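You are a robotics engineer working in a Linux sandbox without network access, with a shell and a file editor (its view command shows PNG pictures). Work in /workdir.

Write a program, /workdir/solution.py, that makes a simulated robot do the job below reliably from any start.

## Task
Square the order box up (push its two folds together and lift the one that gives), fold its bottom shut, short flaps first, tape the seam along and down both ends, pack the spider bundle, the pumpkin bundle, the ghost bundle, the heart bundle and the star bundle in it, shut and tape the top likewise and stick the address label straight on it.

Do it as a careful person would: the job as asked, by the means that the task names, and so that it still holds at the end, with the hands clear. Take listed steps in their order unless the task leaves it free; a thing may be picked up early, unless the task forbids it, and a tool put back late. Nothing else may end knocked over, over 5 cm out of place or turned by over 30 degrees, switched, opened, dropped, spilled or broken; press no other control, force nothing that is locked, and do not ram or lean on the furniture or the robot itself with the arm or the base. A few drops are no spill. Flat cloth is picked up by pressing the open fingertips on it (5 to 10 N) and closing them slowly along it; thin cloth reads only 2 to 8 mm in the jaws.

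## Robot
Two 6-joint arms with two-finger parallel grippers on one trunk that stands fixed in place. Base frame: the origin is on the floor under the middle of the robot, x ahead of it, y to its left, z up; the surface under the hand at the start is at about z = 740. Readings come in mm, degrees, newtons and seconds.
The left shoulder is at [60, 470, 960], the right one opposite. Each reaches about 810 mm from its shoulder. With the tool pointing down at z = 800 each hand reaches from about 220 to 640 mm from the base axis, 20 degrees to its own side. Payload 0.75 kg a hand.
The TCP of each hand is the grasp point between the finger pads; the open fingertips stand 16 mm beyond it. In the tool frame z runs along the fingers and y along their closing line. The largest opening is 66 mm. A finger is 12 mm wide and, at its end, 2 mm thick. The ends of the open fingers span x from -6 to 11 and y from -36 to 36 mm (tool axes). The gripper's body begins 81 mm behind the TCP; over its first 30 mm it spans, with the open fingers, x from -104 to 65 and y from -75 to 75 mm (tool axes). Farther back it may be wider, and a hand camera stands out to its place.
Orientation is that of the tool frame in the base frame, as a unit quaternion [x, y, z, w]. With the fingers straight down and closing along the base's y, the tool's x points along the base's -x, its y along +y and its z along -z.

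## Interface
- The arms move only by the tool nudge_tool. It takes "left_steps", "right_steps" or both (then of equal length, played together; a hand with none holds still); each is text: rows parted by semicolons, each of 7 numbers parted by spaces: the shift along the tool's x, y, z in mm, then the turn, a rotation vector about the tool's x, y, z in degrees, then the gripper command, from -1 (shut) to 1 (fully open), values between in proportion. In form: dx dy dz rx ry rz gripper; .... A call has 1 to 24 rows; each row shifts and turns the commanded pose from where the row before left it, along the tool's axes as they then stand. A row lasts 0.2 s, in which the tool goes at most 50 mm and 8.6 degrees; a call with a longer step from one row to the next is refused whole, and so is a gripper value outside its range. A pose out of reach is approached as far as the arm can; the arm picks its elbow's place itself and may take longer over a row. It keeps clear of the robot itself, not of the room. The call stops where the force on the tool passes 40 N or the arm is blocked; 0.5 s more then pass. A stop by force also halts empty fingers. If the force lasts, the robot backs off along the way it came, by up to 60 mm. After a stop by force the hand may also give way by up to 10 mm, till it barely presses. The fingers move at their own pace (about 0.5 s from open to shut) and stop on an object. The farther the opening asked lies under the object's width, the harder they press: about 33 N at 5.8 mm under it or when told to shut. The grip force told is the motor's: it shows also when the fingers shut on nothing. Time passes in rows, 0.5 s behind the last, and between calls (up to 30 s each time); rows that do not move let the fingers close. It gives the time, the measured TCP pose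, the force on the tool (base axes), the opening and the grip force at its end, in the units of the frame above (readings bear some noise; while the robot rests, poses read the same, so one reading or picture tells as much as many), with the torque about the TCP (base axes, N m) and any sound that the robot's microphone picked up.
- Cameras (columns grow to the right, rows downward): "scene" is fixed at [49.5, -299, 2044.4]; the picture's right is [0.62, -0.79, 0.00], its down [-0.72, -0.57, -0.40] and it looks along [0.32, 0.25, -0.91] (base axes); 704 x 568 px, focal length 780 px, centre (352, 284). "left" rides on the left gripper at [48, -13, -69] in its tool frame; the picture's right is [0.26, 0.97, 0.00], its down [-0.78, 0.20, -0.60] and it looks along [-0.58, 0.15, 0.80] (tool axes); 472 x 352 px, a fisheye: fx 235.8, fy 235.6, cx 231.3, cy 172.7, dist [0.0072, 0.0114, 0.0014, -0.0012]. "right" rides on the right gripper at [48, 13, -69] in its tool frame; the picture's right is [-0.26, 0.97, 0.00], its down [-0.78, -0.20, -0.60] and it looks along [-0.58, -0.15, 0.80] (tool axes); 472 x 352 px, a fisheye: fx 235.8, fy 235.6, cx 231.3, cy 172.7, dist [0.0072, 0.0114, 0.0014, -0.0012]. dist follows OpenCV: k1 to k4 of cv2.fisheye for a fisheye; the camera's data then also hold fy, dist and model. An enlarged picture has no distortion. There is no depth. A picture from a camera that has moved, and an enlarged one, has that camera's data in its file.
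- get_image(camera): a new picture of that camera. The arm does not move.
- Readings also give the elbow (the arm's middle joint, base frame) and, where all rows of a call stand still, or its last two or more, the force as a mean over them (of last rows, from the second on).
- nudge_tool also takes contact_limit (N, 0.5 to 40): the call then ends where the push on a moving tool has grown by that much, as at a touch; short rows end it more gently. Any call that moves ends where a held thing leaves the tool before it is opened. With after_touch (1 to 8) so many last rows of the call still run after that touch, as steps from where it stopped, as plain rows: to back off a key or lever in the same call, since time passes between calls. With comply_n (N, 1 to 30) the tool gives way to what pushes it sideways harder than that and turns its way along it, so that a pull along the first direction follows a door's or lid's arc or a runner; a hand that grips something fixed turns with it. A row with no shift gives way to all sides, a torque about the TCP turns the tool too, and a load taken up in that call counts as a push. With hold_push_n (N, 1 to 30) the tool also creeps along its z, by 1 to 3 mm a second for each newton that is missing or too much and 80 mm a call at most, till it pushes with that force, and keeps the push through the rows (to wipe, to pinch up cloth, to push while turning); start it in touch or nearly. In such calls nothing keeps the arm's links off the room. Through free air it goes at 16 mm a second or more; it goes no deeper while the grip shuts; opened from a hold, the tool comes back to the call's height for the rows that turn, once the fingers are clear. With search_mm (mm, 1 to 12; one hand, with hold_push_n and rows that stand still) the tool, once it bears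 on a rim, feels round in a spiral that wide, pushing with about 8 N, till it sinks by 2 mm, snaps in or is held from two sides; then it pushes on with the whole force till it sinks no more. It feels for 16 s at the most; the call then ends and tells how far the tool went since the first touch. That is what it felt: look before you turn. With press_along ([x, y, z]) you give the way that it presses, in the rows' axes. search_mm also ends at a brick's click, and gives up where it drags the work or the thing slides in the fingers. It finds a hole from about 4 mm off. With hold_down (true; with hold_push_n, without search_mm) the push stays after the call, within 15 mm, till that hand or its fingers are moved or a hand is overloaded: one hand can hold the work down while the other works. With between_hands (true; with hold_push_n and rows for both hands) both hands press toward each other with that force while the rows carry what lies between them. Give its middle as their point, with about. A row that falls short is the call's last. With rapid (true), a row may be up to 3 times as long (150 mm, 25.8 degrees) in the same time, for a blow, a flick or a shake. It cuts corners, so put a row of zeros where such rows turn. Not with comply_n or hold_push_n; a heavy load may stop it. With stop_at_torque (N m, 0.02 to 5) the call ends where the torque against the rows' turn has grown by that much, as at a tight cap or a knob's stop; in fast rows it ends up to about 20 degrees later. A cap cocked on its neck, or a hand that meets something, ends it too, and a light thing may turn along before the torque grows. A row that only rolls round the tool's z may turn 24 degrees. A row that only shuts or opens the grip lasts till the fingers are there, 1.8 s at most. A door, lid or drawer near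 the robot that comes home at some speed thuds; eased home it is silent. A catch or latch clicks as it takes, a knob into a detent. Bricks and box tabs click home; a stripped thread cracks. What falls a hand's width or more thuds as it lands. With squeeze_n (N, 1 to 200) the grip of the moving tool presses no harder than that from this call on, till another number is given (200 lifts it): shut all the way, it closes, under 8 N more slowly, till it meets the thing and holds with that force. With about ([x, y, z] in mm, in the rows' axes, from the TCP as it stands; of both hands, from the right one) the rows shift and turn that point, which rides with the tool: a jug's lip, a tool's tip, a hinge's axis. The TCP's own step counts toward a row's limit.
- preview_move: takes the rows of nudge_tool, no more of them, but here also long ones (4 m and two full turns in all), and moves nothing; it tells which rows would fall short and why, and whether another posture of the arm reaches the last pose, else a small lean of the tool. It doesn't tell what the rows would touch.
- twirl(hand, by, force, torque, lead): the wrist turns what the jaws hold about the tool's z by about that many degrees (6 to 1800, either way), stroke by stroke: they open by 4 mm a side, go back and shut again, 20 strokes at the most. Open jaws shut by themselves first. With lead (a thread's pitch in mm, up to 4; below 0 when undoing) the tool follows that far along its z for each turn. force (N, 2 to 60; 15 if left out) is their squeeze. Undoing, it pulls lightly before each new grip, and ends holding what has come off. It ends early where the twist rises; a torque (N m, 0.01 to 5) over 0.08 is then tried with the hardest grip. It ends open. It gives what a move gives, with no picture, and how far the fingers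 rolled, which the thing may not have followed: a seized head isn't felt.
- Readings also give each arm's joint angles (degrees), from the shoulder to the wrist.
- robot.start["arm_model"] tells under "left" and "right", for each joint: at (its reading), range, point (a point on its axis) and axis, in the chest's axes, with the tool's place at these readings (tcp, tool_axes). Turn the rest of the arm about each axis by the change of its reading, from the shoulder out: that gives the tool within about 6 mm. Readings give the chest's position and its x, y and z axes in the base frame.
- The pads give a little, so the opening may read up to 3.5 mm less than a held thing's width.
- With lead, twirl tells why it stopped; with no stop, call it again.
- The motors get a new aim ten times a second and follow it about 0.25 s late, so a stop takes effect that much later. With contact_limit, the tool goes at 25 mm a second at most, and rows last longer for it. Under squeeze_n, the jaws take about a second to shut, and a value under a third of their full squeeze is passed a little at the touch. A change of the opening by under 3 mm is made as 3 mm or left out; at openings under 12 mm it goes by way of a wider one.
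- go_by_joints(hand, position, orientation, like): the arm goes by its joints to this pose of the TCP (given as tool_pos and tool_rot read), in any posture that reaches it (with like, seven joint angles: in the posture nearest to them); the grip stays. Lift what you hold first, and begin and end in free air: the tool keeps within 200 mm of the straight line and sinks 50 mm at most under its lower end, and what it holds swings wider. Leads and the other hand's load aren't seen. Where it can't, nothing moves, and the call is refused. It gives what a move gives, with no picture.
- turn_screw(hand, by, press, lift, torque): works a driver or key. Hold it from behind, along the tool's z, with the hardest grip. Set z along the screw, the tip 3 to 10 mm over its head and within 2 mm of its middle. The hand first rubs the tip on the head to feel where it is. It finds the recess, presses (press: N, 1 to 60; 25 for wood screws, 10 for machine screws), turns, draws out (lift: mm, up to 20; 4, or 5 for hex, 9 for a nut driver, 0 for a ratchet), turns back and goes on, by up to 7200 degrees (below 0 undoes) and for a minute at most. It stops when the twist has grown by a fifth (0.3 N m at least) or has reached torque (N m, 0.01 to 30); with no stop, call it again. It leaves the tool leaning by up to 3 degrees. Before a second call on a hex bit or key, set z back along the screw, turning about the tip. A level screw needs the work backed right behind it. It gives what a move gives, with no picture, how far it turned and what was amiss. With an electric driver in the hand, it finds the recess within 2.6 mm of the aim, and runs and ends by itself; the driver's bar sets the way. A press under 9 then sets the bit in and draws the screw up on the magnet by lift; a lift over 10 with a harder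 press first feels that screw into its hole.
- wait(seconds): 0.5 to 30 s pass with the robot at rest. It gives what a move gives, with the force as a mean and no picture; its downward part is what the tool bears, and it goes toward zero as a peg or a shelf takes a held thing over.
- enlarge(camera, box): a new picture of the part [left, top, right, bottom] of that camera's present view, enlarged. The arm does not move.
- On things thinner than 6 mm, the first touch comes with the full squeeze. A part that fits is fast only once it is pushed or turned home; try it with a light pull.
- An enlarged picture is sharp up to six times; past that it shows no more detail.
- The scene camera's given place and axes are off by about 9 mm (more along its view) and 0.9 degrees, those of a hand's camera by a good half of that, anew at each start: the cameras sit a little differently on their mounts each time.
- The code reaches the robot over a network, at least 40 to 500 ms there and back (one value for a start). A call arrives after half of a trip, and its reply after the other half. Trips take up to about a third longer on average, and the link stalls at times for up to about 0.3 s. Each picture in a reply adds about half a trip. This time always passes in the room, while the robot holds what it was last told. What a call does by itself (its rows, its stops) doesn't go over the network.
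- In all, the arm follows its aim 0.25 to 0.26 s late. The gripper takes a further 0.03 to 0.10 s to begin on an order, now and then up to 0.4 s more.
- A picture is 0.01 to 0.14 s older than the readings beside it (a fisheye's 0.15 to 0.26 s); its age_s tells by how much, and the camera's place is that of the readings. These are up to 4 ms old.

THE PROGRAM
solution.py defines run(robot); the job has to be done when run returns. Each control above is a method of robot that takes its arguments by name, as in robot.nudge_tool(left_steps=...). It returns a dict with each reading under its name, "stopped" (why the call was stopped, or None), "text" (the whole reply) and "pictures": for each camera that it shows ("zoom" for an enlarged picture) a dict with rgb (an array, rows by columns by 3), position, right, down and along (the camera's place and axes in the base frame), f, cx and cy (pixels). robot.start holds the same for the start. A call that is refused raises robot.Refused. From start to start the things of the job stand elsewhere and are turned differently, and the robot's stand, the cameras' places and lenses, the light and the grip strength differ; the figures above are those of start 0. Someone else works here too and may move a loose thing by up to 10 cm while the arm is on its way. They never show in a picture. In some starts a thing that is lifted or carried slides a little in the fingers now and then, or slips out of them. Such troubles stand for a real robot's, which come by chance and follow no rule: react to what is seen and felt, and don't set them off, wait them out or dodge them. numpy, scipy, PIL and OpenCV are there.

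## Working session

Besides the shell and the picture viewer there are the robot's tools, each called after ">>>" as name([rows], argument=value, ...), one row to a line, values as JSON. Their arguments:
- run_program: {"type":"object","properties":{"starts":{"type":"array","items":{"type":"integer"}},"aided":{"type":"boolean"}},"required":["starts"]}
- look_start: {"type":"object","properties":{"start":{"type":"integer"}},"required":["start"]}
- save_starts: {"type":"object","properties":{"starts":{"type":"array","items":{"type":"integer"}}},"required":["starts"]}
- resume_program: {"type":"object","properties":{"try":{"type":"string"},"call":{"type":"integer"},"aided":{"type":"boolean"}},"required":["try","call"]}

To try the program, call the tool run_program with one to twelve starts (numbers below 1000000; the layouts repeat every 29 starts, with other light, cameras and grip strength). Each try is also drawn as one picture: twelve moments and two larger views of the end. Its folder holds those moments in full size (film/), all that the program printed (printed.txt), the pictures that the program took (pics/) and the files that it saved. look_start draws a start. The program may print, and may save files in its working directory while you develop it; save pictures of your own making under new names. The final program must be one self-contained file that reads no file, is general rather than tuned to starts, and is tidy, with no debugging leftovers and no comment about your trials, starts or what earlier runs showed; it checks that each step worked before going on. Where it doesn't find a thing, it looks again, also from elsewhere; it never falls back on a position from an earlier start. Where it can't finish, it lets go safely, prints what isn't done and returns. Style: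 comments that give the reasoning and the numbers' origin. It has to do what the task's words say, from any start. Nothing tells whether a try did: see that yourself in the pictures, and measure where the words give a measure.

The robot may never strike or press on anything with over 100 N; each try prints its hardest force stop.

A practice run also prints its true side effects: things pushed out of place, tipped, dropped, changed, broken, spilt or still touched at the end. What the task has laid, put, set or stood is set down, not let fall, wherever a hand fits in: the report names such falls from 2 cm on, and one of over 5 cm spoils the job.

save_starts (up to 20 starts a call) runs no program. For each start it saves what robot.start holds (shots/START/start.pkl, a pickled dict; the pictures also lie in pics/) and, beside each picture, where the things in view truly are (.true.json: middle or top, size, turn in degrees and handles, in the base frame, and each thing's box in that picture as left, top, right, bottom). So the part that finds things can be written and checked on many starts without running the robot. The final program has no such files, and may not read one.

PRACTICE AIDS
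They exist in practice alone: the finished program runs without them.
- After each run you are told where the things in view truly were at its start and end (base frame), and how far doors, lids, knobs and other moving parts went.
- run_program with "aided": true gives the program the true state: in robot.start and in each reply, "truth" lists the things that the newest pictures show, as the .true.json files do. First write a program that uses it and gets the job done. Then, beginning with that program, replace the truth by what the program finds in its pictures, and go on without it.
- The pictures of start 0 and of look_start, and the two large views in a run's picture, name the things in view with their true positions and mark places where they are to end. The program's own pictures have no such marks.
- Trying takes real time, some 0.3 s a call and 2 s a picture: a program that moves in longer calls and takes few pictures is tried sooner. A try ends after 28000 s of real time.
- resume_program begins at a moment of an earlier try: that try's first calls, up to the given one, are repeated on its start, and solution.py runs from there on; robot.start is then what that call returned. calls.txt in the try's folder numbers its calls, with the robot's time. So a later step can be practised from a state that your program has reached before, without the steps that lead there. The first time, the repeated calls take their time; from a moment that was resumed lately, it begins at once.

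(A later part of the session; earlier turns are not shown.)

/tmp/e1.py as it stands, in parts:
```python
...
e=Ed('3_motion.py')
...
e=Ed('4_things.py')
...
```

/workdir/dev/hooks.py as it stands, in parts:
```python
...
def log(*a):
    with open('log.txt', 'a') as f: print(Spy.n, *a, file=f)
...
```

```bash
cd /workdir && r=runs/078_start38 && python3 mont.py v/a.png 4 0.75 $r/fit_227_l.jpg $r/fit_227_s.jpg $r/fit_231_l.jpg $r/fit_231_s.jpg $r/fit_254_l.jpg $r/fit_254_s.jpg $r/fit_289_l.jpg $r/fit_289_s.jpg; sed -n 3,152p src/2_vision.py
```

```text
class View:
    """A picture with its lens. An 'eye' is the camera's Pose, its axes right, down and along."""

    def __init__(self, camera, picture):
        self.camera = camera
        self.rgb = balanced(cv2.GaussianBlur(picture['rgb'].astype(np.float32), (0, 0), 0.7))
        u, _, v = np.linalg.svd(np.column_stack([picture['right'], picture['down'], picture['along']]))
        self.told = Pose(np.array(picture['position'], float), u @ v)
        self.focal = np.array([picture['f'], picture.get('fy', picture['f'])])
        self.centre = np.array([picture['cx'], picture['cy']])
        self.bulge = [*picture['dist'][::-1], 1] if picture.get('model') == 'fisheye' else None
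        self.eye = self.told
        self.joints, self.play = None, 0
        self.free = np.ones(self.rgb.shape[:2], np.float32)

    def pixels(self, points, eye=None):
        eye = eye or self.eye
        d = (points - eye.p) @ eye.R
        if self.bulge is None:
            return self.centre + self.focal * d[..., :2] / np.maximum(d[..., 2:], 1)
        r = norm(d[..., :2])[..., None] + 1e-9
        t = np.minimum(np.arctan2(r, d[..., 2:]), 1.6)
        return self.centre + self.focal * d[..., :2] / r * t * np.polyval(self.bulge, t * t)

    def rays(self, pixels, eye=None):
        a = (pixels - self.centre) / self.focal
        r = norm(a)[..., None] + 1e-9
        t = np.arctan(r)
        if self.bulge is not None:
            for _ in range(4):
                t = np.minimum(r, 1.6) / np.polyval(self.bulge, t * t)
        return np.concatenate([a / r * np.sin(t), np.cos(t)], axis=-1) @ (eye or self.eye).R.T

    def hide(self, points, grow):
        """Mark the hull of these points as showing the robot."""
        hull = np.zeros(self.free.shape, np.uint8)
        cv2.fillConvexPoly(hull, cv2.convexHull(self.pixels(points, self.told).round().astype(np.int32)), 1)
        self.free[cv2.dilate(hull, np.ones((grow, grow), np.uint8)) > 0] = 0

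    def hide_balls(self, middles, radii):
        off = middles - self.eye.p
        for px, size, ahead in zip(self.pixels(middles), radii / norm(off), unit(off) @ self.eye.R[:, 2]):
            if ahead > 0.2:
                cv2.circle(self.free, tuple(px.round().astype(int)), int(self.focal[0] * min(size, 0.8)), 0, -1)

    def sample(self, pixels):
        """Colours at an array of pixels; NaN outside the picture and on the robot."""
        pixels = pixels.astype(np.float32)
        colour, free = (cv2.remap(image, pixels[..., 0], pixels[..., 1], cv2.INTER_LINEAR) for image in (self.rgb, self.free))
        return np.where(free[..., None] > 0.99, colour, np.nan)


def log_ratio(rgb, a, b):
    """Ratios of channels hardly change with shade; the 8 grey levels calm the noise in the dark."""
    return np.log((rgb[..., a] + 8) / (rgb[..., b] + 8))


def balanced(rgb):
    """Take out colour cast and exposure: what is bright and nearly grey, mostly the table, becomes a grey of 140."""
    some = rgb[::4, ::4].reshape(-1, 3)
    grey = some[(np.abs(log_ratio(some, 0, 2)) < 0.26) & (some.min(1) > 85)]
    if len(grey) < 200:
        return rgb
    brightness = grey.mean(1, keepdims=True)
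    return rgb / np.median(grey / brightness, axis=0) * (140 / np.median(brightness))


def ramp(value, low, high):
    return np.clip((value - low) / (high - low), 0, 1)


def card_like(rgb):
    """ln(red/blue) is within 0.15 of zero for the grey table, and 0.5 to 1 for card."""
    return ramp(log_ratio(rgb, 0, 2), 0.05, 0.55)


def red_like(rgb):
    """The gun's red falls off from red to green only; card and orange cloth fall off evenly down to blue."""
    return ramp(log_ratio(rgb, 0, 1) - log_ratio(rgb, 1, 2), 0.2, 0.6)


def tape_like(rgb):
    """ln(green/blue) is about 0.4 for card and over 1 for the orange tape."""
    return ramp(log_ratio(rgb, 1, 2), 0.4, 0.9)


def paper_like(rgb):
    return ramp(rgb.min(-1), 100, 175)


def board_like(rgb):
    """Darker than the table, or coloured like a bundle."""
    return np.maximum(1 - ramp(rgb.mean(-1), 88, 118), ramp(log_ratio(rgb, 0, 2), 0.1, 0.3))


class Outline(NamedTuple):
    """Points on a model's outline: on which solid, where on it, and their pixels and outward normals."""
    solid: np.ndarray
    spot: np.ndarray
    pixel: np.ndarray
    normal: np.ndarray

    def points(self, solids):
        return solids.middle[self.solid] + (solids.axes[self.solid] @ self.spot[..., None])[..., 0]

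    def only(self, keep):
        return Outline(*(column[keep] for column in self))


def outline_of(solids, view, eye, spacing=8):
    """Sample every edge of the solids, and keep what has solid on one side in the picture and none on the other."""
    rows = []
    for k, half in enumerate(solids.half):
        for a in range(3):
            n = int(2 * half[a] / spacing)
            for signs in itertools.product((-1, 1), repeat=2):
                spot = np.roll(np.column_stack([(np.arange(n) * 2 + 1) / max(n, 1) - 1, np.tile(signs, (n, 1))]), a, axis=1)
                rows.append(np.column_stack([np.full(n, k), np.full(n, a), spot * half]))
    rows = np.vstack(rows)
    solid, axis = rows[:, :2].astype(int).T
    points = Outline(solid, rows[:, 2:], None, None).points(solids)
    pixel = view.pixels(points, eye)
    normal = unit((view.pixels(points + solids.axes[solid, :, axis], eye) - pixel)[:, ::-1] * [1, -1] + 1e-9)
    line = Outline(solid, rows[:, 2:], pixel, normal).only(np.isfinite(view.sample(pixel[None])[0, :, 0]))
    if not len(line.solid):
        return line
    probes = line.pixel[:, None] + np.array([-4, -0.4, 0.4, 4])[:, None] * line.normal[:, None]
    covered = np.isfinite(solids.depth(eye.p, view.rays(probes, eye)))
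    inward = (covered == [0, 0, 1, 1]).all(1)
    line.normal[inward] *= -1
    return line.only(inward | (covered == [1, 1, 0, 0]).all(1))


def find_edges(view, line, likeness, reach):
    """Move each outline point along its normal to the nearest step from the thing to something else."""
    s = np.arange(-reach - 3, reach + 3.1, 0.5)
    rgb = view.sample(line.pixel[:, None] + s[:, None] * line.normal[:, None])
    windows = np.lib.stride_tricks.sliding_window_view(rgb, 13, axis=1)
    inner, outer = windows[..., :4].mean(-1), windows[..., -4:].mean(-1)
    step = np.nan_to_num(likeness(inner) - likeness(outer)) > 0.4
    # The edge lies where the colour is halfway between both sides: the area under the profile tells where.
    change = (inner - outer)[..., None]
    share = ((windows - outer[..., None]) * change).sum(2) / ((change ** 2).sum(2) + 1e-6)
    off = np.nan_to_num(share.sum(-1) / 2 - 3.25, nan=9)
    cost = np.where(step & (np.abs(off) < 0.6), np.abs(s[6:-6] + off), np.inf)
    rows, best = np.arange(len(cost)), cost.argmin(1)
    found = line._replace(pixel=line.pixel + (s[6:-6][best] + off[rows, best])[:, None] * line.normal)
    return found.only(np.isfinite(cost[rows, best]))
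```

View /workdir/v/a.png

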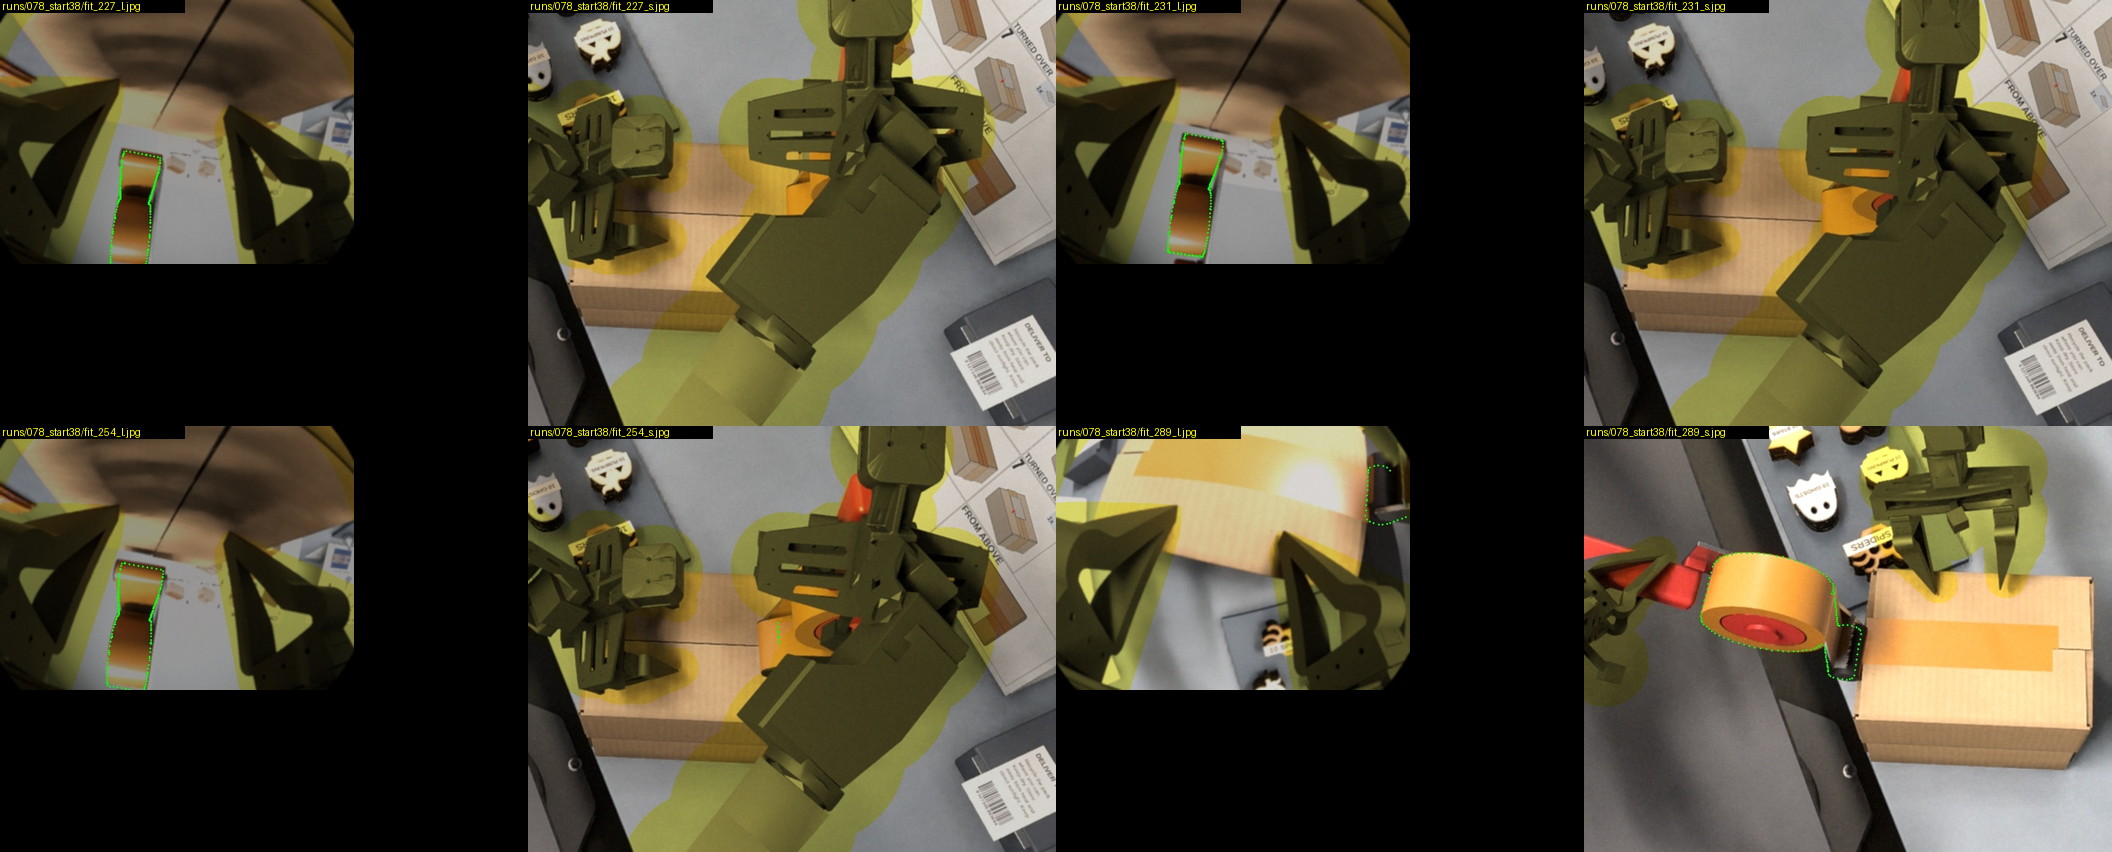

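```bash
cd /workdir && cat > dev/rolls.py <<'EOF'
import re,sys,glob
run=sys.argv[1]
for f in sorted(glob.glob(f'/workdir/runs/{run}_start*/log.txt')):
    name=f.split('start')[1].split('/')[0]
    if len(sys.argv)>2 and name not in sys.argv[2:]: continue
    out=[];w=None
    for line in open(f):
        line=line.replace('np.float64','')
        m=re.search(r' w (\d+)',line)
        if m and ' r [' in line: w=m.group(1)
        if 'place choose_taping' in line:
            if out: print(name,' '.join(out))
            out=['\n  @'+re.search(r'\[([^]]*)\]',line).group(1).replace('.','').replace('  ',' ')+'\n  ']
        if '!! heard' in line:
            out.append('!'+''.join(x.strip()[0] for x in line.split('heard:')[1].split(',')))
        m=re.search(r' roll \((.*?)\)\) \[(.*?)\].*true \[(.*?)\]',line)
        if m:
            a=[float(x) for x in re.findall(r'-?[\d.]+',m.group(1))]; e=[float(x) for x in m.group(2).split()]; t=[float(x) for x in m.group(3).split()]
            if a[0]<-130 and a[1]>15: out.append('\n  ')
            if a[0]<-150 and a[1]>-40: continue
            out.append('(%d,%d)[%.0f %.0f %.0f|%+.0f %+.0f]w%s'%(a[0],a[1],*t,t[0]-e[0],t[2]-e[2],w))
        if ' tape [' in line: out.append('\n   T'+re.sub(r'[ .]+',' ',line.split(' tape ')[1].strip()))
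    if out: print(name,' '.join(out))
EOF
python3 dev/rolls.py 078 29 30 38 | cut -c1-700
```

```text
29 
  @3419 -92 -375
   (135,-50)[138 -9 -56|+0 -5]w22 (125,-52)[128 -8 -57|+3 -7]w23 !r (125,-28)[131 -8 -36|+6 -8]w23 !r (125,-4)[128 -9 -10|+4 -8]w23 (127,28)[96 -8 23|-30 -4]w22 (90,28)[61 -4 26|-30 -5]w22 !r (88,12)[72 -9 12|-14 -2]w22 !r (52,12)[43 -6 11|-14 -2]w22 !rr (10,12)[-6 -2 11|-15 -2]w22 !rr (-30,12)[-46 1 11|-14 -5]w22 !rr (-70,12)[-84 -1 12|-12 -7]w22 !r !s (-102,12)[-122 -1 -22|-15 -11]w22 (-108,26)[-122 -9 8|-16 -18]w22 
   (-135,18)[-135 -6 7|-1 -9]w22 (-133,2)[-132 -6 -8|+0 -8]w22 !r (-125,-10)[-123 -15 -20|+0 -6]w23 !r (-125,-12)[-122 -10 -21|+2 -8]w23 (-125,-32)[-122 -10 -37|+1 -9]w23 !r (-125,-52)[-121 -8 -59|+2 -8]w23 (-125,-52)[-122 -11 -61|-0 -6]w24 !s (-125,-52)[-124 -10 -58|-0 -7]w24 (-125,-52)[-132 -10 -56|-2 -7]w24 (-155,-50)[-154 -9 -57|+4 -5]w23 
   
   T[9 9 9 9 ] 
   T[4 4 4 4 ] 
   T[9 8 1 0 ] 
   T[4 3 2 0 ] 
   T[7 6 7 7 7 7 7 7 8 8 8 ] 
   T[ 1 1 0 -0 0 0 0 0 -0 -0 -0 ]
29 
  @ 405 -110 -35
   (135,-50)[135 -1 -54|-0 -1]w22 !r !r (125,-52)[127 1 -51|+3 -3]w23 !sr (125,-28)[128 -0 -32|+5 -2]w23 !r (125,-4)[126 4 -8|+3 -2]w23 !r (127,28)[96 3 29|-32 +0]w22 (90,28)[56 2 30|-32 +0]w22 !r (88,12)[61 -3 12|-26 +2]w22 !r (52,12)[29 1 11|-25 +1]w22 !r (10,12)[-16 -0 11|-27 +1]w22 !rr (-30,12)[-58 0 12|-26 -2]w22 !rr (-70,12)[-98 -4 11|-25 -8]w22 (-102,12)[-128 -2 -10|-25 -12]w22 (-108,26)[-125 -0 7|-21 -19]w22 
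   (-135,18)[-129 -0 16|+4 -2]w22 (-133,2)[-128 0 3|+5 -0]w22 !r (-125,-10)[-126 -6 -17|-2 -7]w23 !r (-125,-12)[-124 -11 -21|-3 -8]w23 (-125,-32)[-123 -8 -39|-2 -9]w23 !rsr (-125,-52)[-124 -10 -60|-3 -9]w23 (-125,-52)[-125 -12 -63|-6 -8]w23 !s (-125,-52)[-128 -9 -57|-7 -7]w23 (-125,-52)[-136 -10 -54|-8 -6]w23 (-155,-50)[-157 -9 -55|-1 -5]w23 
   
   T[6 6 6 5 ] 
   T[3 3 3 6 ] 
   T[5 5 5 4 ] 
   T[7 6 6 6 ] 
   T[7 6 7 7 7 7 8 8 8 8 9 ]
30 
  @ 395 -110 -35
   (135,-50)[139 -2 -51|+3 -1]w22 (125,-52)[130 -7 -56|+15 -4]w24 (125,-28)[130 -9 -35|+16 -4]w24 (125,-4)[129 -6 -8|+17 -4]w24 (127,28)[100 -6 29|-28 +0]w22 (90,28)[62 -9 30|-27 -0]w22 !r (88,12)[86 -3 12|-3 +1]w22 !r !r (52,12)[50 -5 11|-2 +0]w22 !r (10,12)[10 -0 11|-1 +0]w22 !r (-30,12)[-32 -3 11|-1 -1]w22 !rr (-70,12)[-71 1 11|+0 -2]w22 !rr (-102,12)[-98 2 12|+2 -0]w22 (-108,26)[-110 2 17|+0 -5]w22 
   (-135,18)[-128 1 17|+4 -0]w22 (-133,2)[-127 2 0|+5 -0]w22 !r !r (-125,-10)[-127 -21 -24|-12 -14]w25 (-125,-12)[-128 -24 -28|-16 -16]w26 (-125,-32)[-129 -30 -50|-20 -19]w26 (-125,-52)[-132 -33 -74|-27 -23]w27 !s (-125,-52)[-134 -36 -67|-29 -14]w27 (-125,-52)[-143 -36 -60|-32 -9]w27 (-125,-52)[-152 -36 -52|-33 -2]w27 (-155,-50)[-150 -8 -51|+5 -0]w23 
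   
   T[8 8 8 6 ] 
   T[0 0 0 0 ] 
   T[-0 0 0 -0 ] 
   T[ 0 -0 0 0 ] 
   T[8 7 8 7 8 8 8 8 9 9 3 ]
30 
  @ 3969 -103  -338
   (135,-50)[139 -1 -49|+4 +0]w22 (125,-52)[129 -5 -55|+15 -3]w24 (125,-28)[130 -8 -32|+18 -3]w24 (125,-4)[130 -13 -12|+22 -4]w24 (127,28)[106 -0 28|-21 -1]w22 (90,28)[70 -1 27|-20 -1]w22 !r (88,12)[89 -2 12|-1 -1]w22 !r (52,12)[53 -0 12|-2 -2]w22 !r (10,12)[8 2 11|-5 -2]w22 !r (-30,12)[-34 2 11|-5 -3]w22 !rr (-70,12)[-72 2 12|-3 -4]w22 !rr (-102,12)[-101 6 11|+2 -5]w22 (-108,26)[-114 4 9|-6 -13]w22 
   (-135,18)[-127 3 14|+7 -3]w22 (-133,2)[-126 5 -2|+6 -4]w22 !r (-125,-10)[-130 -24 -30|-15 -19]w26 (-125,-12)[-130 -29 -37|-22 -24]w27 (-125,-32)[-131 -29 -57|-24 -26]w27 (-125,-52)[-131 -29 -78|-24 -26]w27 !s (-125,-52)[-137 -30 -71|-30 -20]w27 (-125,-52)[-144 -28 -62|-31 -13]w27 (-125,-52)[-149 -21 -53|-30 -8]w27 (-155,-50)[-149 -12 -54|+7 -1]w22 
   
   T[9 8 8 5 ] 
   T[0 0 0 0 ] 
   T[ 0 0 0 -0 ] 
   T[0 0 0 0 ] 
   T[8 7 7 8 8 8 8 8 9 9 3 ]
30 
  @ 3973 -1041 -334
   (135,-50)[138 -2 -48|+2 +0]w22 (125,-52)[130 -7 -57|+15 -3]w24 (125,-28)[129 -7 -35|+16 -3]w24 !r !r (125,-4)[131 -9 -12|+18 -5]w24 (127,28)[104 -5 28|-24 -0]w22 (90,28)[68 -7 27|-22 -1]w22 !r (88,12)[83 -4 11|-4 +1]w22 !r (52,12)[51 -5 12|-4 +1]w22 !r (10,12)[8 -0 12|-4 +0]w22 !rr (-30,12)[-33 -0 11|-3 -1]w22 !rrr (-70,12)[-72 2 11|+0 -3]w22 !r (-102,12)[-103 3 11|+1 -3]w22 (-108,26)[-110 -0 17|+0 -6]w22 
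   (-135,18)[-127 1 16|+6 +0]w22 (-133,2)[-126 2 1|+6 +0]w22 !r !r (-125,-10)[-128 -24 -29|-16 -18]w26 (-125,-12)[-130 -30 -33|-23 -21]w26 (-125,-32)[-132 -33 -54|-26 -22]w27 (-125,-52)[-133 -34 -77|-28 -24]w27 !s (-125,-52)[-135 -35 -69|-30 -17]w27 (-125,-52)[-145 -31 -60|-34 -11]w27 (-125,-52)[-153 -32 -53|-33 -3]w27 (-155,-50)[-150 -10 -53|+5 -1]w23 
   
   T[8 8 8 7 ] 
   T[4 4 4 4 ] 
   T[ 0 -0 0 -0 ] 
   T[0 0 0 0 ] 
   T[8 7 7 8 8 8 8 8 8 9 9 ] 
   T[ 0 1 0 0 0 0 2 0 0 -0 -0 ]
38 
  @ 375 -140 -28
   (135,-50)[130 -4 -50|-8 +1]w22 (125,-52)[130 -4 -56|+16 -4]w24 (125,-28)[130 -7 -33|+20 -4]w24 (125,-4)[130 -9 -6|+21 -4]w24 (127,28)[110 -2 24|-16 -2]w22 (90,28)[73 -2 27|-16 -2]w22 !r (88,12)[69 -0 11|-18 -1]w22 !r (52,12)[35 -3 12|-18 -1]w22 !r (10,12)[-10 -4 11|-21 -1]w22 !r (-30,12)[-53 -4 12|-21 -3]w22 !rr (-70,12)[-92 -6 10|-19 -9]w22 !r (-102,12)[-122 -6 -19|-20 -12]w22 (-108,26)[-125 -4 2|-18 -20]w22 
   (-135,18)[-122 -6 16|+11 +1]w22 (-133,2)[-119 -8 2|+12 +1]w22 (-125,-10)[-118 -11 4|+8 +4]w22 (-125,-12)[-118 -15 3|+10 +13]w22 (-125,-32)[-119 -17 4|+17 +33]w22 (-125,-52)[-118 -17 5|+22 +52]w22 (-125,-52)[-118 -19 4|+30 +44]w22 (-125,-52)[-119 -20 4|+28 +31]w22 (-125,-52)[-120 -21 3|+23 +21]w22 !s (-155,-50)[-129 -37 -29|+26 +28]w22 
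   
   T[ 0 0 -0 0 ] 
   T[-0 0 -0 -0 ] 
   T[-0 -0 0 0 ] 
   T[-0 -0 0 -0 ] 
   T[6 5 5 6 6 6 6 6 7 1 0 ]
38 
  @ 3805 -1378 -241
   (135,-50)[126 2 -50|-13 +1]w22 (125,-52)[128 -1 -55|+3 -4]w23 !r (125,-28)[127 -0 -30|+5 -4]w23 !r (125,-4)[128 1 -8|+6 -4]w23 !r (127,28)[105 1 23|-20 -3]w22 (90,28)[71 1 24|-18 -2]w22 !r (88,12)[68 0 11|-17 -2]w22 !r (52,12)[33 1 12|-16 -2]w22 !r (10,12)[-7 3 11|-18 -2]w22 !rr (-30,12)[-47 6 12|-18 -3]w22 !rr (-70,12)[-88 3 11|-14 -8]w22 !r (-102,12)[-123 2 -21|-20 -14]w22 (-108,26)[-124 2 3|-20 -22]w22 
   (-135,18)[-125 4 11|+6 -5]w22 (-133,2)[-125 -0 -5|+6 -4]w22 !r (-125,-10)[-125 -7 -14|+3 -7]w22 (-125,-12)[-131 -36 -11|-1 +1]w25 (-125,-32)[-130 -36 -26|+0 +2]w25 (-125,-52)[-130 -36 -48|+0 +2]w25 (-125,-52)[-130 -35 -52|-0 +2]w25 !s (-125,-52)[-134 -36 -50|-1 +2]w25 (-125,-52)[-135 -34 -46|+2 +4]w25 (-155,-50)[-129 -26 -41|+31 +11]w21 
   
   T[9 1 0 0 ] 
   T[5 4 4 4 ] 
   T[ 0 0 -0 0 ] 
   T[ 4 4 0 -0 ] 
   T[5 5 5 5 6 6 6 6 6 6 6 ]
38 
  @ 380 -1392 -24 
   (135,-50)[128 7 -51|-7 +3]w22 (125,-52)[127 6 -54|+6 -1]w22 !r (125,-28)[125 9 -30|+5 -1]w22 !r (125,-4)[126 8 -3|+6 -1]w22 !r (127,28)[115 10 28|-12 +0]w22 (90,28)[78 7 30|-12 +0]w22 !r (88,12)[83 2 11|-5 +1]w22 !r (52,12)[48 4 11|-5 +2]w22 !r (10,12)[4 2 11|-6 +1]w22 !r (-30,12)[-35 0 10|-3 +0]w22 !rr (-70,12)[-71 1 10|-3 -1]w22 !rr (-102,12)[-106 1 11|-4 -1]w22 (-108,26)[-119 -1 14|-9 -9]w22 
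   (-135,18)[-127 -2 19|+7 +5]w22 (-133,2)[-125 -3 4|+7 +5]w22 !s (-125,-10)[-78 13 14|+19 +23]w22 (-125,-12)[-76 -7 20|+23 +31]w22 !r (-125,-32)[-68 -3 13|+25 +42]w22 (-125,-52)[-60 -4 12|+28 +56]w22 !r (-125,-52)[-44 -7 12|+41 +55]w23 (-125,-52)[-28 -12 12|+53 +54]w24 (-125,-52)[-8 -22 13|+72 +57]w26 (-155,-50)[-81 -24 12|+73 +60]w27 !s 
   
   T[8 1 0 0 ] 
   T[4 4 4 4 ] 
   T[ 0 0 -0 0 ] 
   T[ 4 4 0 -0 ] 
   T[6 5 5 6 6 7 6 6 6 6 6 ]
```

```bash
cd /workdir && python3 dev/rolls.py 078 31 33 34 40 43 48 53 | cut -c1-480 | grep -v "^   $" | awk '{if ($1 ~ /^T\[/) printf "%s", $0; else printf "\n%s", $0}' | sed 's/   T/ T/g'
```

```text
31 
  @3487 -972 -359
   (135,-50)[140 -4 -55|+4 -5]w22 (125,-52)[129 -2 -57|+6 -7]w23 !r (125,-28)[129 -0 -37|+6 -7]w23 !r (125,-4)[128 -1 -14|+6 -7]w23 !r (127,28)[100 1 24|-28 -4]w22 (90,28)[60 -1 26|-30 -3]w22 !r (88,12)[89 -4 11|+1 -2]w22 !r (52,12)[56 -7 11|+0 -2]w22 !r !r (10,12)[12 -3 12|-1 -1]w22 !rr (-30,12)[-32 -1 12|+1 -2]w22 !rr (-70,12)[-69 -2 11|+2 -3]w22 !rr (-102,12)[-99 1 12|+3 -2]w22 (-108,26)[-106 -2 18|+3 -4]w22 
   (-135,18)[-128 1 14|+6 -3]w22 (-133,2)[-124 0 -1|+6 -1]w22 !r !r (-125,-10)[-124 -8 -16|-2 -8]w24 (-125,-12)[-124 -8 -18|-2 -8]w24 !r (-125,-32)[-125 -10 -40|-3 -9]w24 !r (-125,-52)[-126 -11 -60|-4 -10]w24 !s (-125,-52)[-125 -12 -64|-5 -8]w24 (-125,-52)[-131 -12 -58|-7 -6]w24 (-125,-52)[-135 -10 -50|-8 -4]w24 (-155,-50)[-157 -14 -56|-2 -3]w23  T[9 9 9 9 ]  T[4 4 4 4 ]  T[9 9 1 0 ]  T[ 4 4 1 -0 ]  T[6 6 6 7 7 7 7 7 7 7 7 ]  T[ 1 1 -0 0 1 0 1 -1 -1 -0 0 ]
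31 
  @ 405 -110 -35
   (135,-50)[136 -0 -50|+2 +1]w22 !r (125,-52)[128 1 -52|+7 -1]w23 !sr (125,-28)[128 -0 -34|+8 -2]w23 !r (125,-4)[126 -0 -5|+6 -1]w23 !r (127,28)[98 5 29|-29 +2]w22 (90,28)[62 3 31|-28 +1]w22 !r (88,12)[86 -3 12|-1 +0]w22 (52,12)[56 -2 11|+1 -0]w22 (10,12)[11 2 11|-2 -0]w22 !s (-30,12)[-36 2 12|-3 -0]w22 (-70,12)[-70 3 11|-1 -1]w22 !r (-102,12)[-104 4 12|+0 -2]w22 (-108,26)[-107 5 27|-1 -2]w22 
   (-135,18)[-132 3 19|+3 +2]w22 (-133,2)[-130 5 4|+4 +2]w22 !r (-125,-10)[-128 -16 -18|-7 -8]w24 !r (-125,-12)[-128 -17 -22|-9 -10]w24 (-125,-32)[-128 -20 -41|-10 -11]w24 !r (-125,-52)[-131 -25 -67|-16 -14]w24 !s (-125,-52)[-131 -26 -61|-18 -9]w25 (-125,-52)[-138 -25 -58|-23 -7]w25 (-125,-52)[-144 -26 -50|-23 -4]w25 (-155,-50)[-162 -19 -55|-6 -1]w23  T[6 6 5 5 ]  T[3 3 3 5 ]  T[5 5 5 5 ]  T[6 6 6 5 ]  T[ 6 -0 -1 -1 -0 -0 -0 -0 0 8 8 ]
31 
  @ 4037 -107  -346
   (135,-50)[134 0 -53|-0 -3]w22 !r (125,-52)[126 -3 -58|+8 -6]w23 !rsr (125,-28)[126 -2 -36|+9 -6]w23 !r (125,-4)[127 -2 -10|+9 -6]w23 (127,28)[103 -2 25|-25 -3]w22 (90,28)[67 -2 26|-23 -4]w22 !r (88,12)[86 -3 11|-2 -0]w22 (52,12)[53 0 11|-2 +0]w22 !r (10,12)[9 2 11|-3 -0]w22 (-30,12)[-36 2 11|-2 -1]w22 !sr !r (-70,12)[-74 2 11|-3 -2]w22 !r (-102,12)[-102 5 11|-2 -2]w22 (-108,26)[-110 3 25|-2 -4]w22 
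   (-135,18)[-130 3 21|+5 +3]w22 (-133,2)[-128 4 4|+5 +3]w22 !s (-125,-10)[-81 15 13|+16 +20]w22 (-125,-12)[-86 20 15|+10 +27]w22 (-125,-32)[-78 22 12|+13 +38]w22 (-125,-52)[-71 23 12|+17 +52]w23 !r (-125,-52)[-56 19 12|+30 +50]w23 !r (-125,-52)[-42 18 13|+40 +48]w24 !r (-125,-52)[-30 18 12|+49 +43]w24 !r !r !r (-155,-50)[-99 14 12|+54 +49]w26 !s  T[6 6 6 5 ]  T[3 3 3 5 ]  T[5 5 5 5 ]  T[6 6 6 5 ]  T[ 6 6 5 6 5 -0 -0 7 8 8 8 ]
31 
  @ 4033 -1062 -343
   (135,-50)[135 -1 -53|+0 -0]w22 !r !r (125,-52)[126 0 -52|+8 -3]w23 !sr (125,-28)[126 -1 -35|+7 -3]w23 !r (125,-4)[130 -0 -10|+11 -4]w23 !r (127,28)[101 4 29|-27 -0]w22 (90,28)[62 4 31|-29 +0]w22 (88,12)[86 -0 11|-2 +0]w22 !rr (52,12)[51 0 11|-4 +0]w22 (10,12)[6 2 11|-3 +0]w22 (-30,12)[-32 4 11|-2 -1]w22 !sr !r (-70,12)[-74 4 11|-3 -2]w22 !r (-102,12)[-101 2 12|-1 -1]w22 (-108,26)[-109 4 26|-2 -3]w22 
   (-135,18)[-131 6 20|+5 +3]w22 (-133,2)[-128 5 4|+5 +2]w22 !s (-125,-10)[-80 18 17|+17 +22]w22 (-125,-12)[-84 20 15|+12 +27]w22 (-125,-32)[-78 21 13|+14 +36]w22 (-125,-52)[-71 20 13|+19 +51]w23 !r (-125,-52)[-56 16 12|+32 +49]w24 !r (-125,-52)[-43 16 12|+42 +46]w24 !r (-125,-52)[-28 16 12|+50 +42]w24 !rr !r (-155,-50)[-98 12 13|+56 +48]w26 !s  T[6 6 5 5 ]  T[3 3 3 5 ]  T[5 5 5 5 ]  T[6 5 6 5 ]  T[ 6 5 5 6 4 -0 -0 7 8 8 8 ]
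33 
  @3426 -948 -364
   (135,-50)[138 -4 -49|+1 +1]w22 (125,-52)[129 -3 -50|+4 -1]w23 !r (125,-28)[130 0 -29|+5 -1]w23 !r (125,-4)[129 2 -7|+3 -1]w23 !r (127,28)[93 3 30|-33 +2]w22 (90,28)[58 2 31|-32 +2]w22 !r (88,12)[71 -3 11|-16 +0]w22 !r (52,12)[39 -2 11|-14 +0]w22 !r !r (10,12)[-5 2 11|-16 -0]w22 !r (-30,12)[-48 1 11|-16 -2]w22 !rr (-70,12)[-87 -2 12|-16 -4]w22 !r !s (-102,12)[-124 -5 -22|-18 -9]w22 (-108,26)[-123 -4 10|-16 -16]w22 
   (-135,18)[-135 -4 10|-0 -8]w22 (-133,2)[-134 -5 -4|-1 -7]w22 !r (-125,-10)[-125 -12 -19|-4 -8]w23 !r (-125,-12)[-123 -13 -22|-1 -9]w24 !r (-125,-32)[-123 -12 -40|-3 -9]w24 (-125,-52)[-123 -12 -59|-2 -9]w24 (-125,-52)[-124 -12 -59|-5 -7]w24 !s (-125,-52)[-126 -12 -56|-6 -6]w24 (-125,-52)[-135 -12 -54|-8 -6]w24 (-155,-50)[-147 17 -54|+8 -2]w22  T[9 9 9 9 ]  T[5 5 4 4 ]  T[9 9 2 0 ]  T[4 4 1 0 ]  T[8 8 8 7 8 8 8 8 9 9 9 ]  T[ 1 2 1 0 1 0 2 3 0 0 -0 ]
33 
  @ 405 -110 -35
   (135,-50)[134 -0 -49|+0 +1]w22 !r !r (125,-52)[127 -1 -48|+4 +1]w23 !sr (125,-28)[127 -2 -30|+4 +0]w23 !r (125,-4)[124 0 -0|+2 +3]w23 (127,28)[95 2 30|-34 +3]w22 (90,28)[56 -1 32|-34 +3]w22 !r (88,12)[87 -2 11|-1 +1]w22 !r !r (52,12)[50 -1 11|-3 +1]w22 !r (10,12)[7 -4 11|-3 +1]w22 !r (-30,12)[-32 -2 11|-3 +1]w22 !rrr (-70,12)[-73 0 11|-2 +0]w22 !r (-102,12)[-103 -0 11|-0 +1]w22 (-108,26)[-109 -1 23|-0 -1]w22 
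   (-135,18)[-134 4 14|-2 -2]w22 (-133,2)[-133 2 -0|-1 -2]w22 !r (-125,-10)[-127 -12 -20|-9 -9]w24 !r (-125,-12)[-123 -12 -24|-4 -12]w24 !r (-125,-32)[-123 -15 -41|-4 -11]w24 !sr (-125,-52)[-123 -15 -62|-5 -12]w24 (-125,-52)[-124 -16 -64|-9 -10]w24 !s (-125,-52)[-127 -11 -56|-8 -8]w24 (-125,-52)[-138 -12 -55|-10 -6]w24 (-155,-50)[-155 10 -58|+2 -5]w22  T[6 6 6 5 ]  T[4 3 3 5 ]  T[6 5 5 5 ]  T[5 5 5 5 ]  T[8 8 8 8 8 8 8 9 9 9 9 ]
34 
  @3364 -927 -342
   (135,-50)[139 -1 -54|+4 -3]w22 (125,-52)[130 -5 -53|+6 -4]w23 !r (125,-28)[130 -3 -32|+7 -5]w23 !r (125,-4)[130 -1 -7|+7 -5]w23 (127,28)[96 3 25|-32 -2]w22 (90,28)[59 2 25|-31 -2]w22 !r (88,12)[89 -3 11|+1 -0]w22 !r (52,12)[56 -2 11|+0 -0]w22 !rr (10,12)[12 2 11|-1 -1]w22 !r (-30,12)[-33 -1 12|-0 -0]w22 !r (-70,12)[-74 1 11|+1 -1]w22 !rr (-102,12)[-101 3 11|+0 -2]w22 (-108,26)[-110 3 22|+1 -1]w22 
   (-135,18)[-132 2 15|+2 -1]w22 (-133,2)[-129 -0 -1|+3 -0]w22 !r (-125,-10)[-124 -3 -18|-5 -7]w24 !r (-125,-12)[-124 -4 -25|-3 -9]w25 (-125,-32)[-123 -4 -38|-3 -9]w25 !r (-125,-52)[-124 -2 -59|-3 -9]w25 (-125,-52)[-125 -3 -59|-4 -7]w25 !s (-125,-52)[-127 -4 -58|-4 -6]w25 (-125,-52)[-132 -3 -51|-4 -4]w25 (-155,-50)[-148 8 -51|+9 -2]w23  T[8 8 8 8 ]  T[5 4 4 4 ]  T[8 8 2 0 ]  T[4 4 2 0 ]  T[8 7 6 7 7 8 7 8 8 8 8 ]  T[ 0 2 3 3 2 2 0 0 -0 -0 -0 ] !t
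40 
  @3412 -997 -34 
   (135,-50)[139 -4 -54|+4 -1]w22 (125,-52)[130 0 -51|+5 -3]w23 !r (125,-28)[130 -2 -33|+6 -3]w23 !r (125,-4)[129 -1 -10|+7 -4]w23 (127,28)[96 -2 27|-30 +0]w22 (90,28)[59 1 30|-33 +0]w22 !r (88,12)[73 -4 11|-13 -3]w22 !r (52,12)[43 -5 12|-14 -2]w22 !rr (10,12)[-4 2 11|-13 -4]w22 !r (-30,12)[-44 1 11|-12 -6]w22 !rr (-70,12)[-80 -1 11|-9 -8]w22 !r !s (-102,12)[-125 -2 -23|-18 -13]w22 (-108,26)[-124 -3 4|-18 -23]w23 
   (-135,18)[-139 -0 0|-3 -17]w23 (-133,2)[-131 -2 -16|-1 -18]w23 !r (-125,-10)[-125 -10 -22|-0 -11]w24 !r (-125,-12)[-125 -10 -23|-1 -13]w24 !r (-125,-32)[-126 -10 -45|-2 -14]w24 (-125,-52)[-125 -12 -65|-2 -14]w24 !s (-125,-52)[-126 -13 -63|-5 -12]w24 (-125,-52)[-131 -14 -58|-8 -10]w24 (-125,-52)[-141 -12 -57|-11 -9]w24 (-155,-50)[-155 -5 -57|+2 -6]w23  T[8 8 8 8 ]  T[4 4 3 4 ]  T[8 8 1 0 ]  T[4 4 2 1 ]  T[8 6 5 6 7 8 8 9 9 9 9 ]  T[ 0 1 0 0 0 0 0 0 -0 0 0 ] !t
43 
  @ 395 -110 -35
   (135,-50)[135 3 -53|+2 -1]w22 (125,-52)[129 3 -49|+2 -0]w22 !r (125,-28)[128 1 -30|+2 -3]w22 !r (125,-4)[130 3 -8|+5 -3]w22 (127,28)[101 4 26|-24 -1]w22 (90,28)[68 5 27|-25 -1]w22 !sr (88,12)[55 1 11|-32 +0]w22 !r (52,12)[20 3 11|-32 +0]w22 !r (10,12)[-24 6 11|-33 +1]w22 !rr (-30,12)[-66 4 11|-33 -4]w22 !rr (-70,12)[-106 0 11|-34 -10]w22 (-102,12)[-133 3 -13|-31 -15]w22 (-108,26)[-134 1 -2|-28 -26]w22 
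   (-135,18)[-129 2 13|+6 -2]w22 (-133,2)[-125 1 -0|+7 -1]w22 !r (-125,-10)[-124 -9 -16|-0 -8]w23 (-125,-12)[-125 -13 -19|-2 -9]w23 !r (-125,-32)[-129 -30 -45|-10 -15]w24 (-125,-52)[-130 -30 -68|-12 -16]w24 !s (-125,-52)[-133 -31 -67|-16 -12]w24 (-125,-52)[-138 -30 -58|-18 -9]w24 (-125,-52)[-145 -31 -52|-18 -6]w24 (-155,-50)[-157 -32 -50|-2 -0]w22  T[8 9 8 7 ]  T[4 4 4 4 ]  T[ 0 0 -0 0 ]  T[4 3 3 0 ]  T[8 7 7 7 7 6 7 7 7 4 0 ]  T[ 2 2 -0 -0 0 0 0 0 -0 -1 -0 ]
48 
  @3409 -899 -38 
   (135,-50)[139 -3 -52|+4 -0]w22 (125,-52)[130 -4 -53|+9 -3]w24 !r (125,-28)[130 -7 -34|+12 -3]w24 (125,-4)[128 -8 -8|+11 -2]w24 (127,28)[97 4 28|-30 -1]w22 (90,28)[62 3 28|-29 -1]w22 !sr (88,12)[86 -8 11|-1 +0]w22 !r (52,12)[49 -4 11|-3 +0]w22 !r (10,12)[10 -3 11|-2 -1]w22 !r (-30,12)[-33 2 12|-2 -1]w22 !rrr (-70,12)[-76 -1 11|-2 -2]w22 !r (-102,12)[-104 -2 11|-0 -2]w22 (-108,26)[-113 -1 21|-3 -3]w22 
   (-135,18)[-134 -2 13|+0 -3]w22 (-133,2)[-136 -4 0|-1 -5]w22 !r (-125,-10)[-125 -18 -21|-9 -11]w24 (-125,-12)[-126 -23 -26|-13 -14]w24 (-125,-32)[-130 -35 -50|-23 -20]w26 (-125,-52)[-129 -37 -74|-22 -20]w26 !s (-125,-52)[-132 -38 -67|-26 -14]w26 (-125,-52)[-140 -38 -61|-29 -11]w26 (-125,-52)[-150 -36 -55|-31 -6]w26 (-155,-50)[-155 -11 -57|-0 -4]w22  T[ 9 9 10 8 ]  T[0 0 0 0 ]  T[ 0 -0 -0 0 ]  T[4 4 4 1 ]  T[8 8 8 8 8 7 7 8 8 8 5 ]
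48 
  @3407 -888 -379
   (135,-50)[137 -2 -51|+2 +0]w22 (125,-52)[130 -3 -56|+12 -4]w24 !r (125,-28)[130 -3 -34|+14 -3]w24 (125,-4)[129 -5 -8|+14 -4]w24 (127,28)[95 1 29|-32 +0]w22 (90,28)[58 -2 28|-32 -1]w22 !sr (88,12)[88 -3 11|+0 +1]w22 !r !r (52,12)[52 -2 11|-0 +0]w22 !r (10,12)[8 2 11|-1 -0]w22 !r (-30,12)[-33 0 12|-1 -0]w22 !rr (-70,12)[-71 4 11|-0 -1]w22 !rr (-102,12)[-102 -0 12|+3 +0]w22 (-108,26)[-108 -2 22|-1 -2]w22 
   (-135,18)[-136 2 18|-1 -2]w22 (-133,2)[-132 -3 -1|+1 -2]w22 !r !r (-125,-10)[-125 -17 -21|-11 -11]w24 (-125,-12)[-126 -20 -26|-14 -14]w25 !r (-125,-32)[-129 -26 -49|-20 -18]w25 (-125,-52)[-129 -27 -70|-20 -18]w25 !s (-125,-52)[-131 -28 -67|-24 -14]w26 (-125,-52)[-136 -27 -58|-26 -10]w26 (-125,-52)[-146 -26 -56|-26 -7]w26 (-155,-50)[-159 -11 -55|-2 -3]w23  T[ 9 9 9 10 ]  T[0 3 4 4 ]  T[9 9 1 0 ]  T[4 4 2 0 ]  T[9 8 8 8 8 7 7 8 8 8 2 ]  T[-0 1 0 -0 0 1 0 1 0 -1 -0 ]
48 
  @ 385 -120 -42
   (135,-50)[139 1 -46|+3 +2]w22 !r !r (125,-52)[128 -2 -52|+8 -1]w23 !sr (125,-28)[126 -1 -32|+7 -1]w24 !r (125,-4)[127 0 -7|+9 -2]w24 (127,28)[99 -4 28|-28 +1]w22 (90,28)[60 -3 30|-30 +1]w22 (88,12)[85 3 12|-3 +2]w22 !rr (52,12)[50 -1 12|-2 +2]w22 !r (10,12)[9 2 11|-2 +1]w22 !r (-30,12)[-34 3 12|-3 +1]w22 !rrr (-70,12)[-72 -1 11|-1 -1]w22 !r (-102,12)[-115 -1 5|-6 -3]w22 (-108,26)[-118 -2 16|-13 -10]w22 
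   (-135,18)[-142 -4 7|-7 -10]w22 (-133,2)[-139 -2 -9|-7 -11]w22 !r (-125,-10)[-128 -22 -29|-15 -16]w25 (-125,-12)[-129 -22 -30|-17 -16]w25 !r !sr (-125,-32)[-131 -30 -52|-22 -20]w26 !r (-125,-52)[-131 -31 -74|-23 -21]w26 !s (-125,-52)[-135 -32 -68|-29 -16]w26 (-125,-52)[-142 -33 -62|-31 -12]w26 (-125,-52)[-152 -33 -54|-35 -6]w27 (-155,-50)[-159 -20 -54|-4 -2]w23  T[6 6 6 6 ]  T[3 3 3 4 ]  T[5 6 6 5 ]  T[6 6 5 5 ]  T[8 8 8 8 8 8 8 8 8 8 8 ]
53 
  @ 375 -110 -35
   (135,-50)[139 -3 -52|+1 -1]w22 (125,-52)[129 -5 -51|+4 -2]w23 !r (125,-28)[128 -2 -29|+4 -2]w23 !r (125,-4)[129 -3 -7|+4 -3]w23 !r (127,28)[97 -2 26|-30 +0]w22 (90,28)[60 -1 28|-30 -0]w22 !r (88,12)[86 -5 11|-1 -2]w22 !r (52,12)[53 -4 12|+1 -1]w22 !r !r (10,12)[9 -2 11|-1 -2]w22 !r !r (-30,12)[-34 -1 10|-1 -3]w22 !rr (-70,12)[-72 3 10|-2 -4]w22 !rr (-102,12)[-103 2 10|-0 -4]w22 (-108,26)[-109 0 18|+1 -5]w22 
   (-135,18)[-130 -1 12|+4 -3]w22 (-133,2)[-128 -2 -4|+3 -4]w22 !r !r (-125,-10)[-123 -6 -20|-2 -9]w23 !r (-125,-12)[-123 -12 -21|-2 -7]w23 (-125,-32)[-123 -14 -38|-4 -8]w23 !r (-125,-52)[-122 -13 -58|-2 -7]w23 (-125,-52)[-123 -13 -61|-5 -7]w23 !s (-125,-52)[-126 -14 -56|-6 -4]w23 (-125,-52)[-130 -16 -51|-5 -3]w24 (-155,-50)[-156 -12 -56|+1 -2]w23  T[8 8 7 8 ]  T[4 4 5 4 ]  T[ 7 7 1 -0 ]  T[4 4 2 0 ]  T[8 8 8 7 8 8 8 8 9 9 9 ]  T[ 1 0 1 0 0 1 0 2 1 0 -0 ]
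53 
  @ 405 -110 -35
   (135,-50)[138 -3 -51|+3 -0]w22 !r !r (125,-52)[128 1 -51|+3 -2]w23 !sr (125,-28)[127 -0 -31|+3 -2]w23 !r (125,-4)[127 2 -5|+4 -1]w23 !r (127,28)[102 3 29|-25 +1]w22 (90,28)[64 4 30|-26 +1]w22 !r (88,12)[82 -1 12|-6 -0]w22 !r (52,12)[49 -3 11|-5 -0]w22 !r (10,12)[3 0 12|-8 -0]w22 !r (-30,12)[-36 -1 11|-6 -2]w22 !rr !r (-70,12)[-80 1 11|-7 -3]w22 !r (-102,12)[-120 1 3|-10 -4]w22 (-108,26)[-119 -0 13|-14 -12]w22 
   (-135,18)[-139 0 5|-6 -10]w22 (-133,2)[-139 0 -11|-6 -10]w22 !r (-125,-10)[-127 -7 -18|-5 -8]w23 (-125,-12)[-124 -12 -18|-3 -6]w23 !r (-125,-32)[-125 -12 -39|-4 -7]w23 !rsr (-125,-52)[-124 -12 -57|-4 -6]w23 (-125,-52)[-124 -11 -58|-5 -5]w23 !s (-125,-52)[-127 -10 -55|-6 -4]w23 (-125,-52)[-133 -10 -52|-8 -3]w23 (-155,-50)[-158 -6 -53|-1 -2]w22  T[5 5 5 5 ]  T[3 3 3 5 ]  T[5 5 5 5 ]  T[6 6 7 5 ]  T[8 8 8 7 8 8 8 8 9 8 9 ]
```

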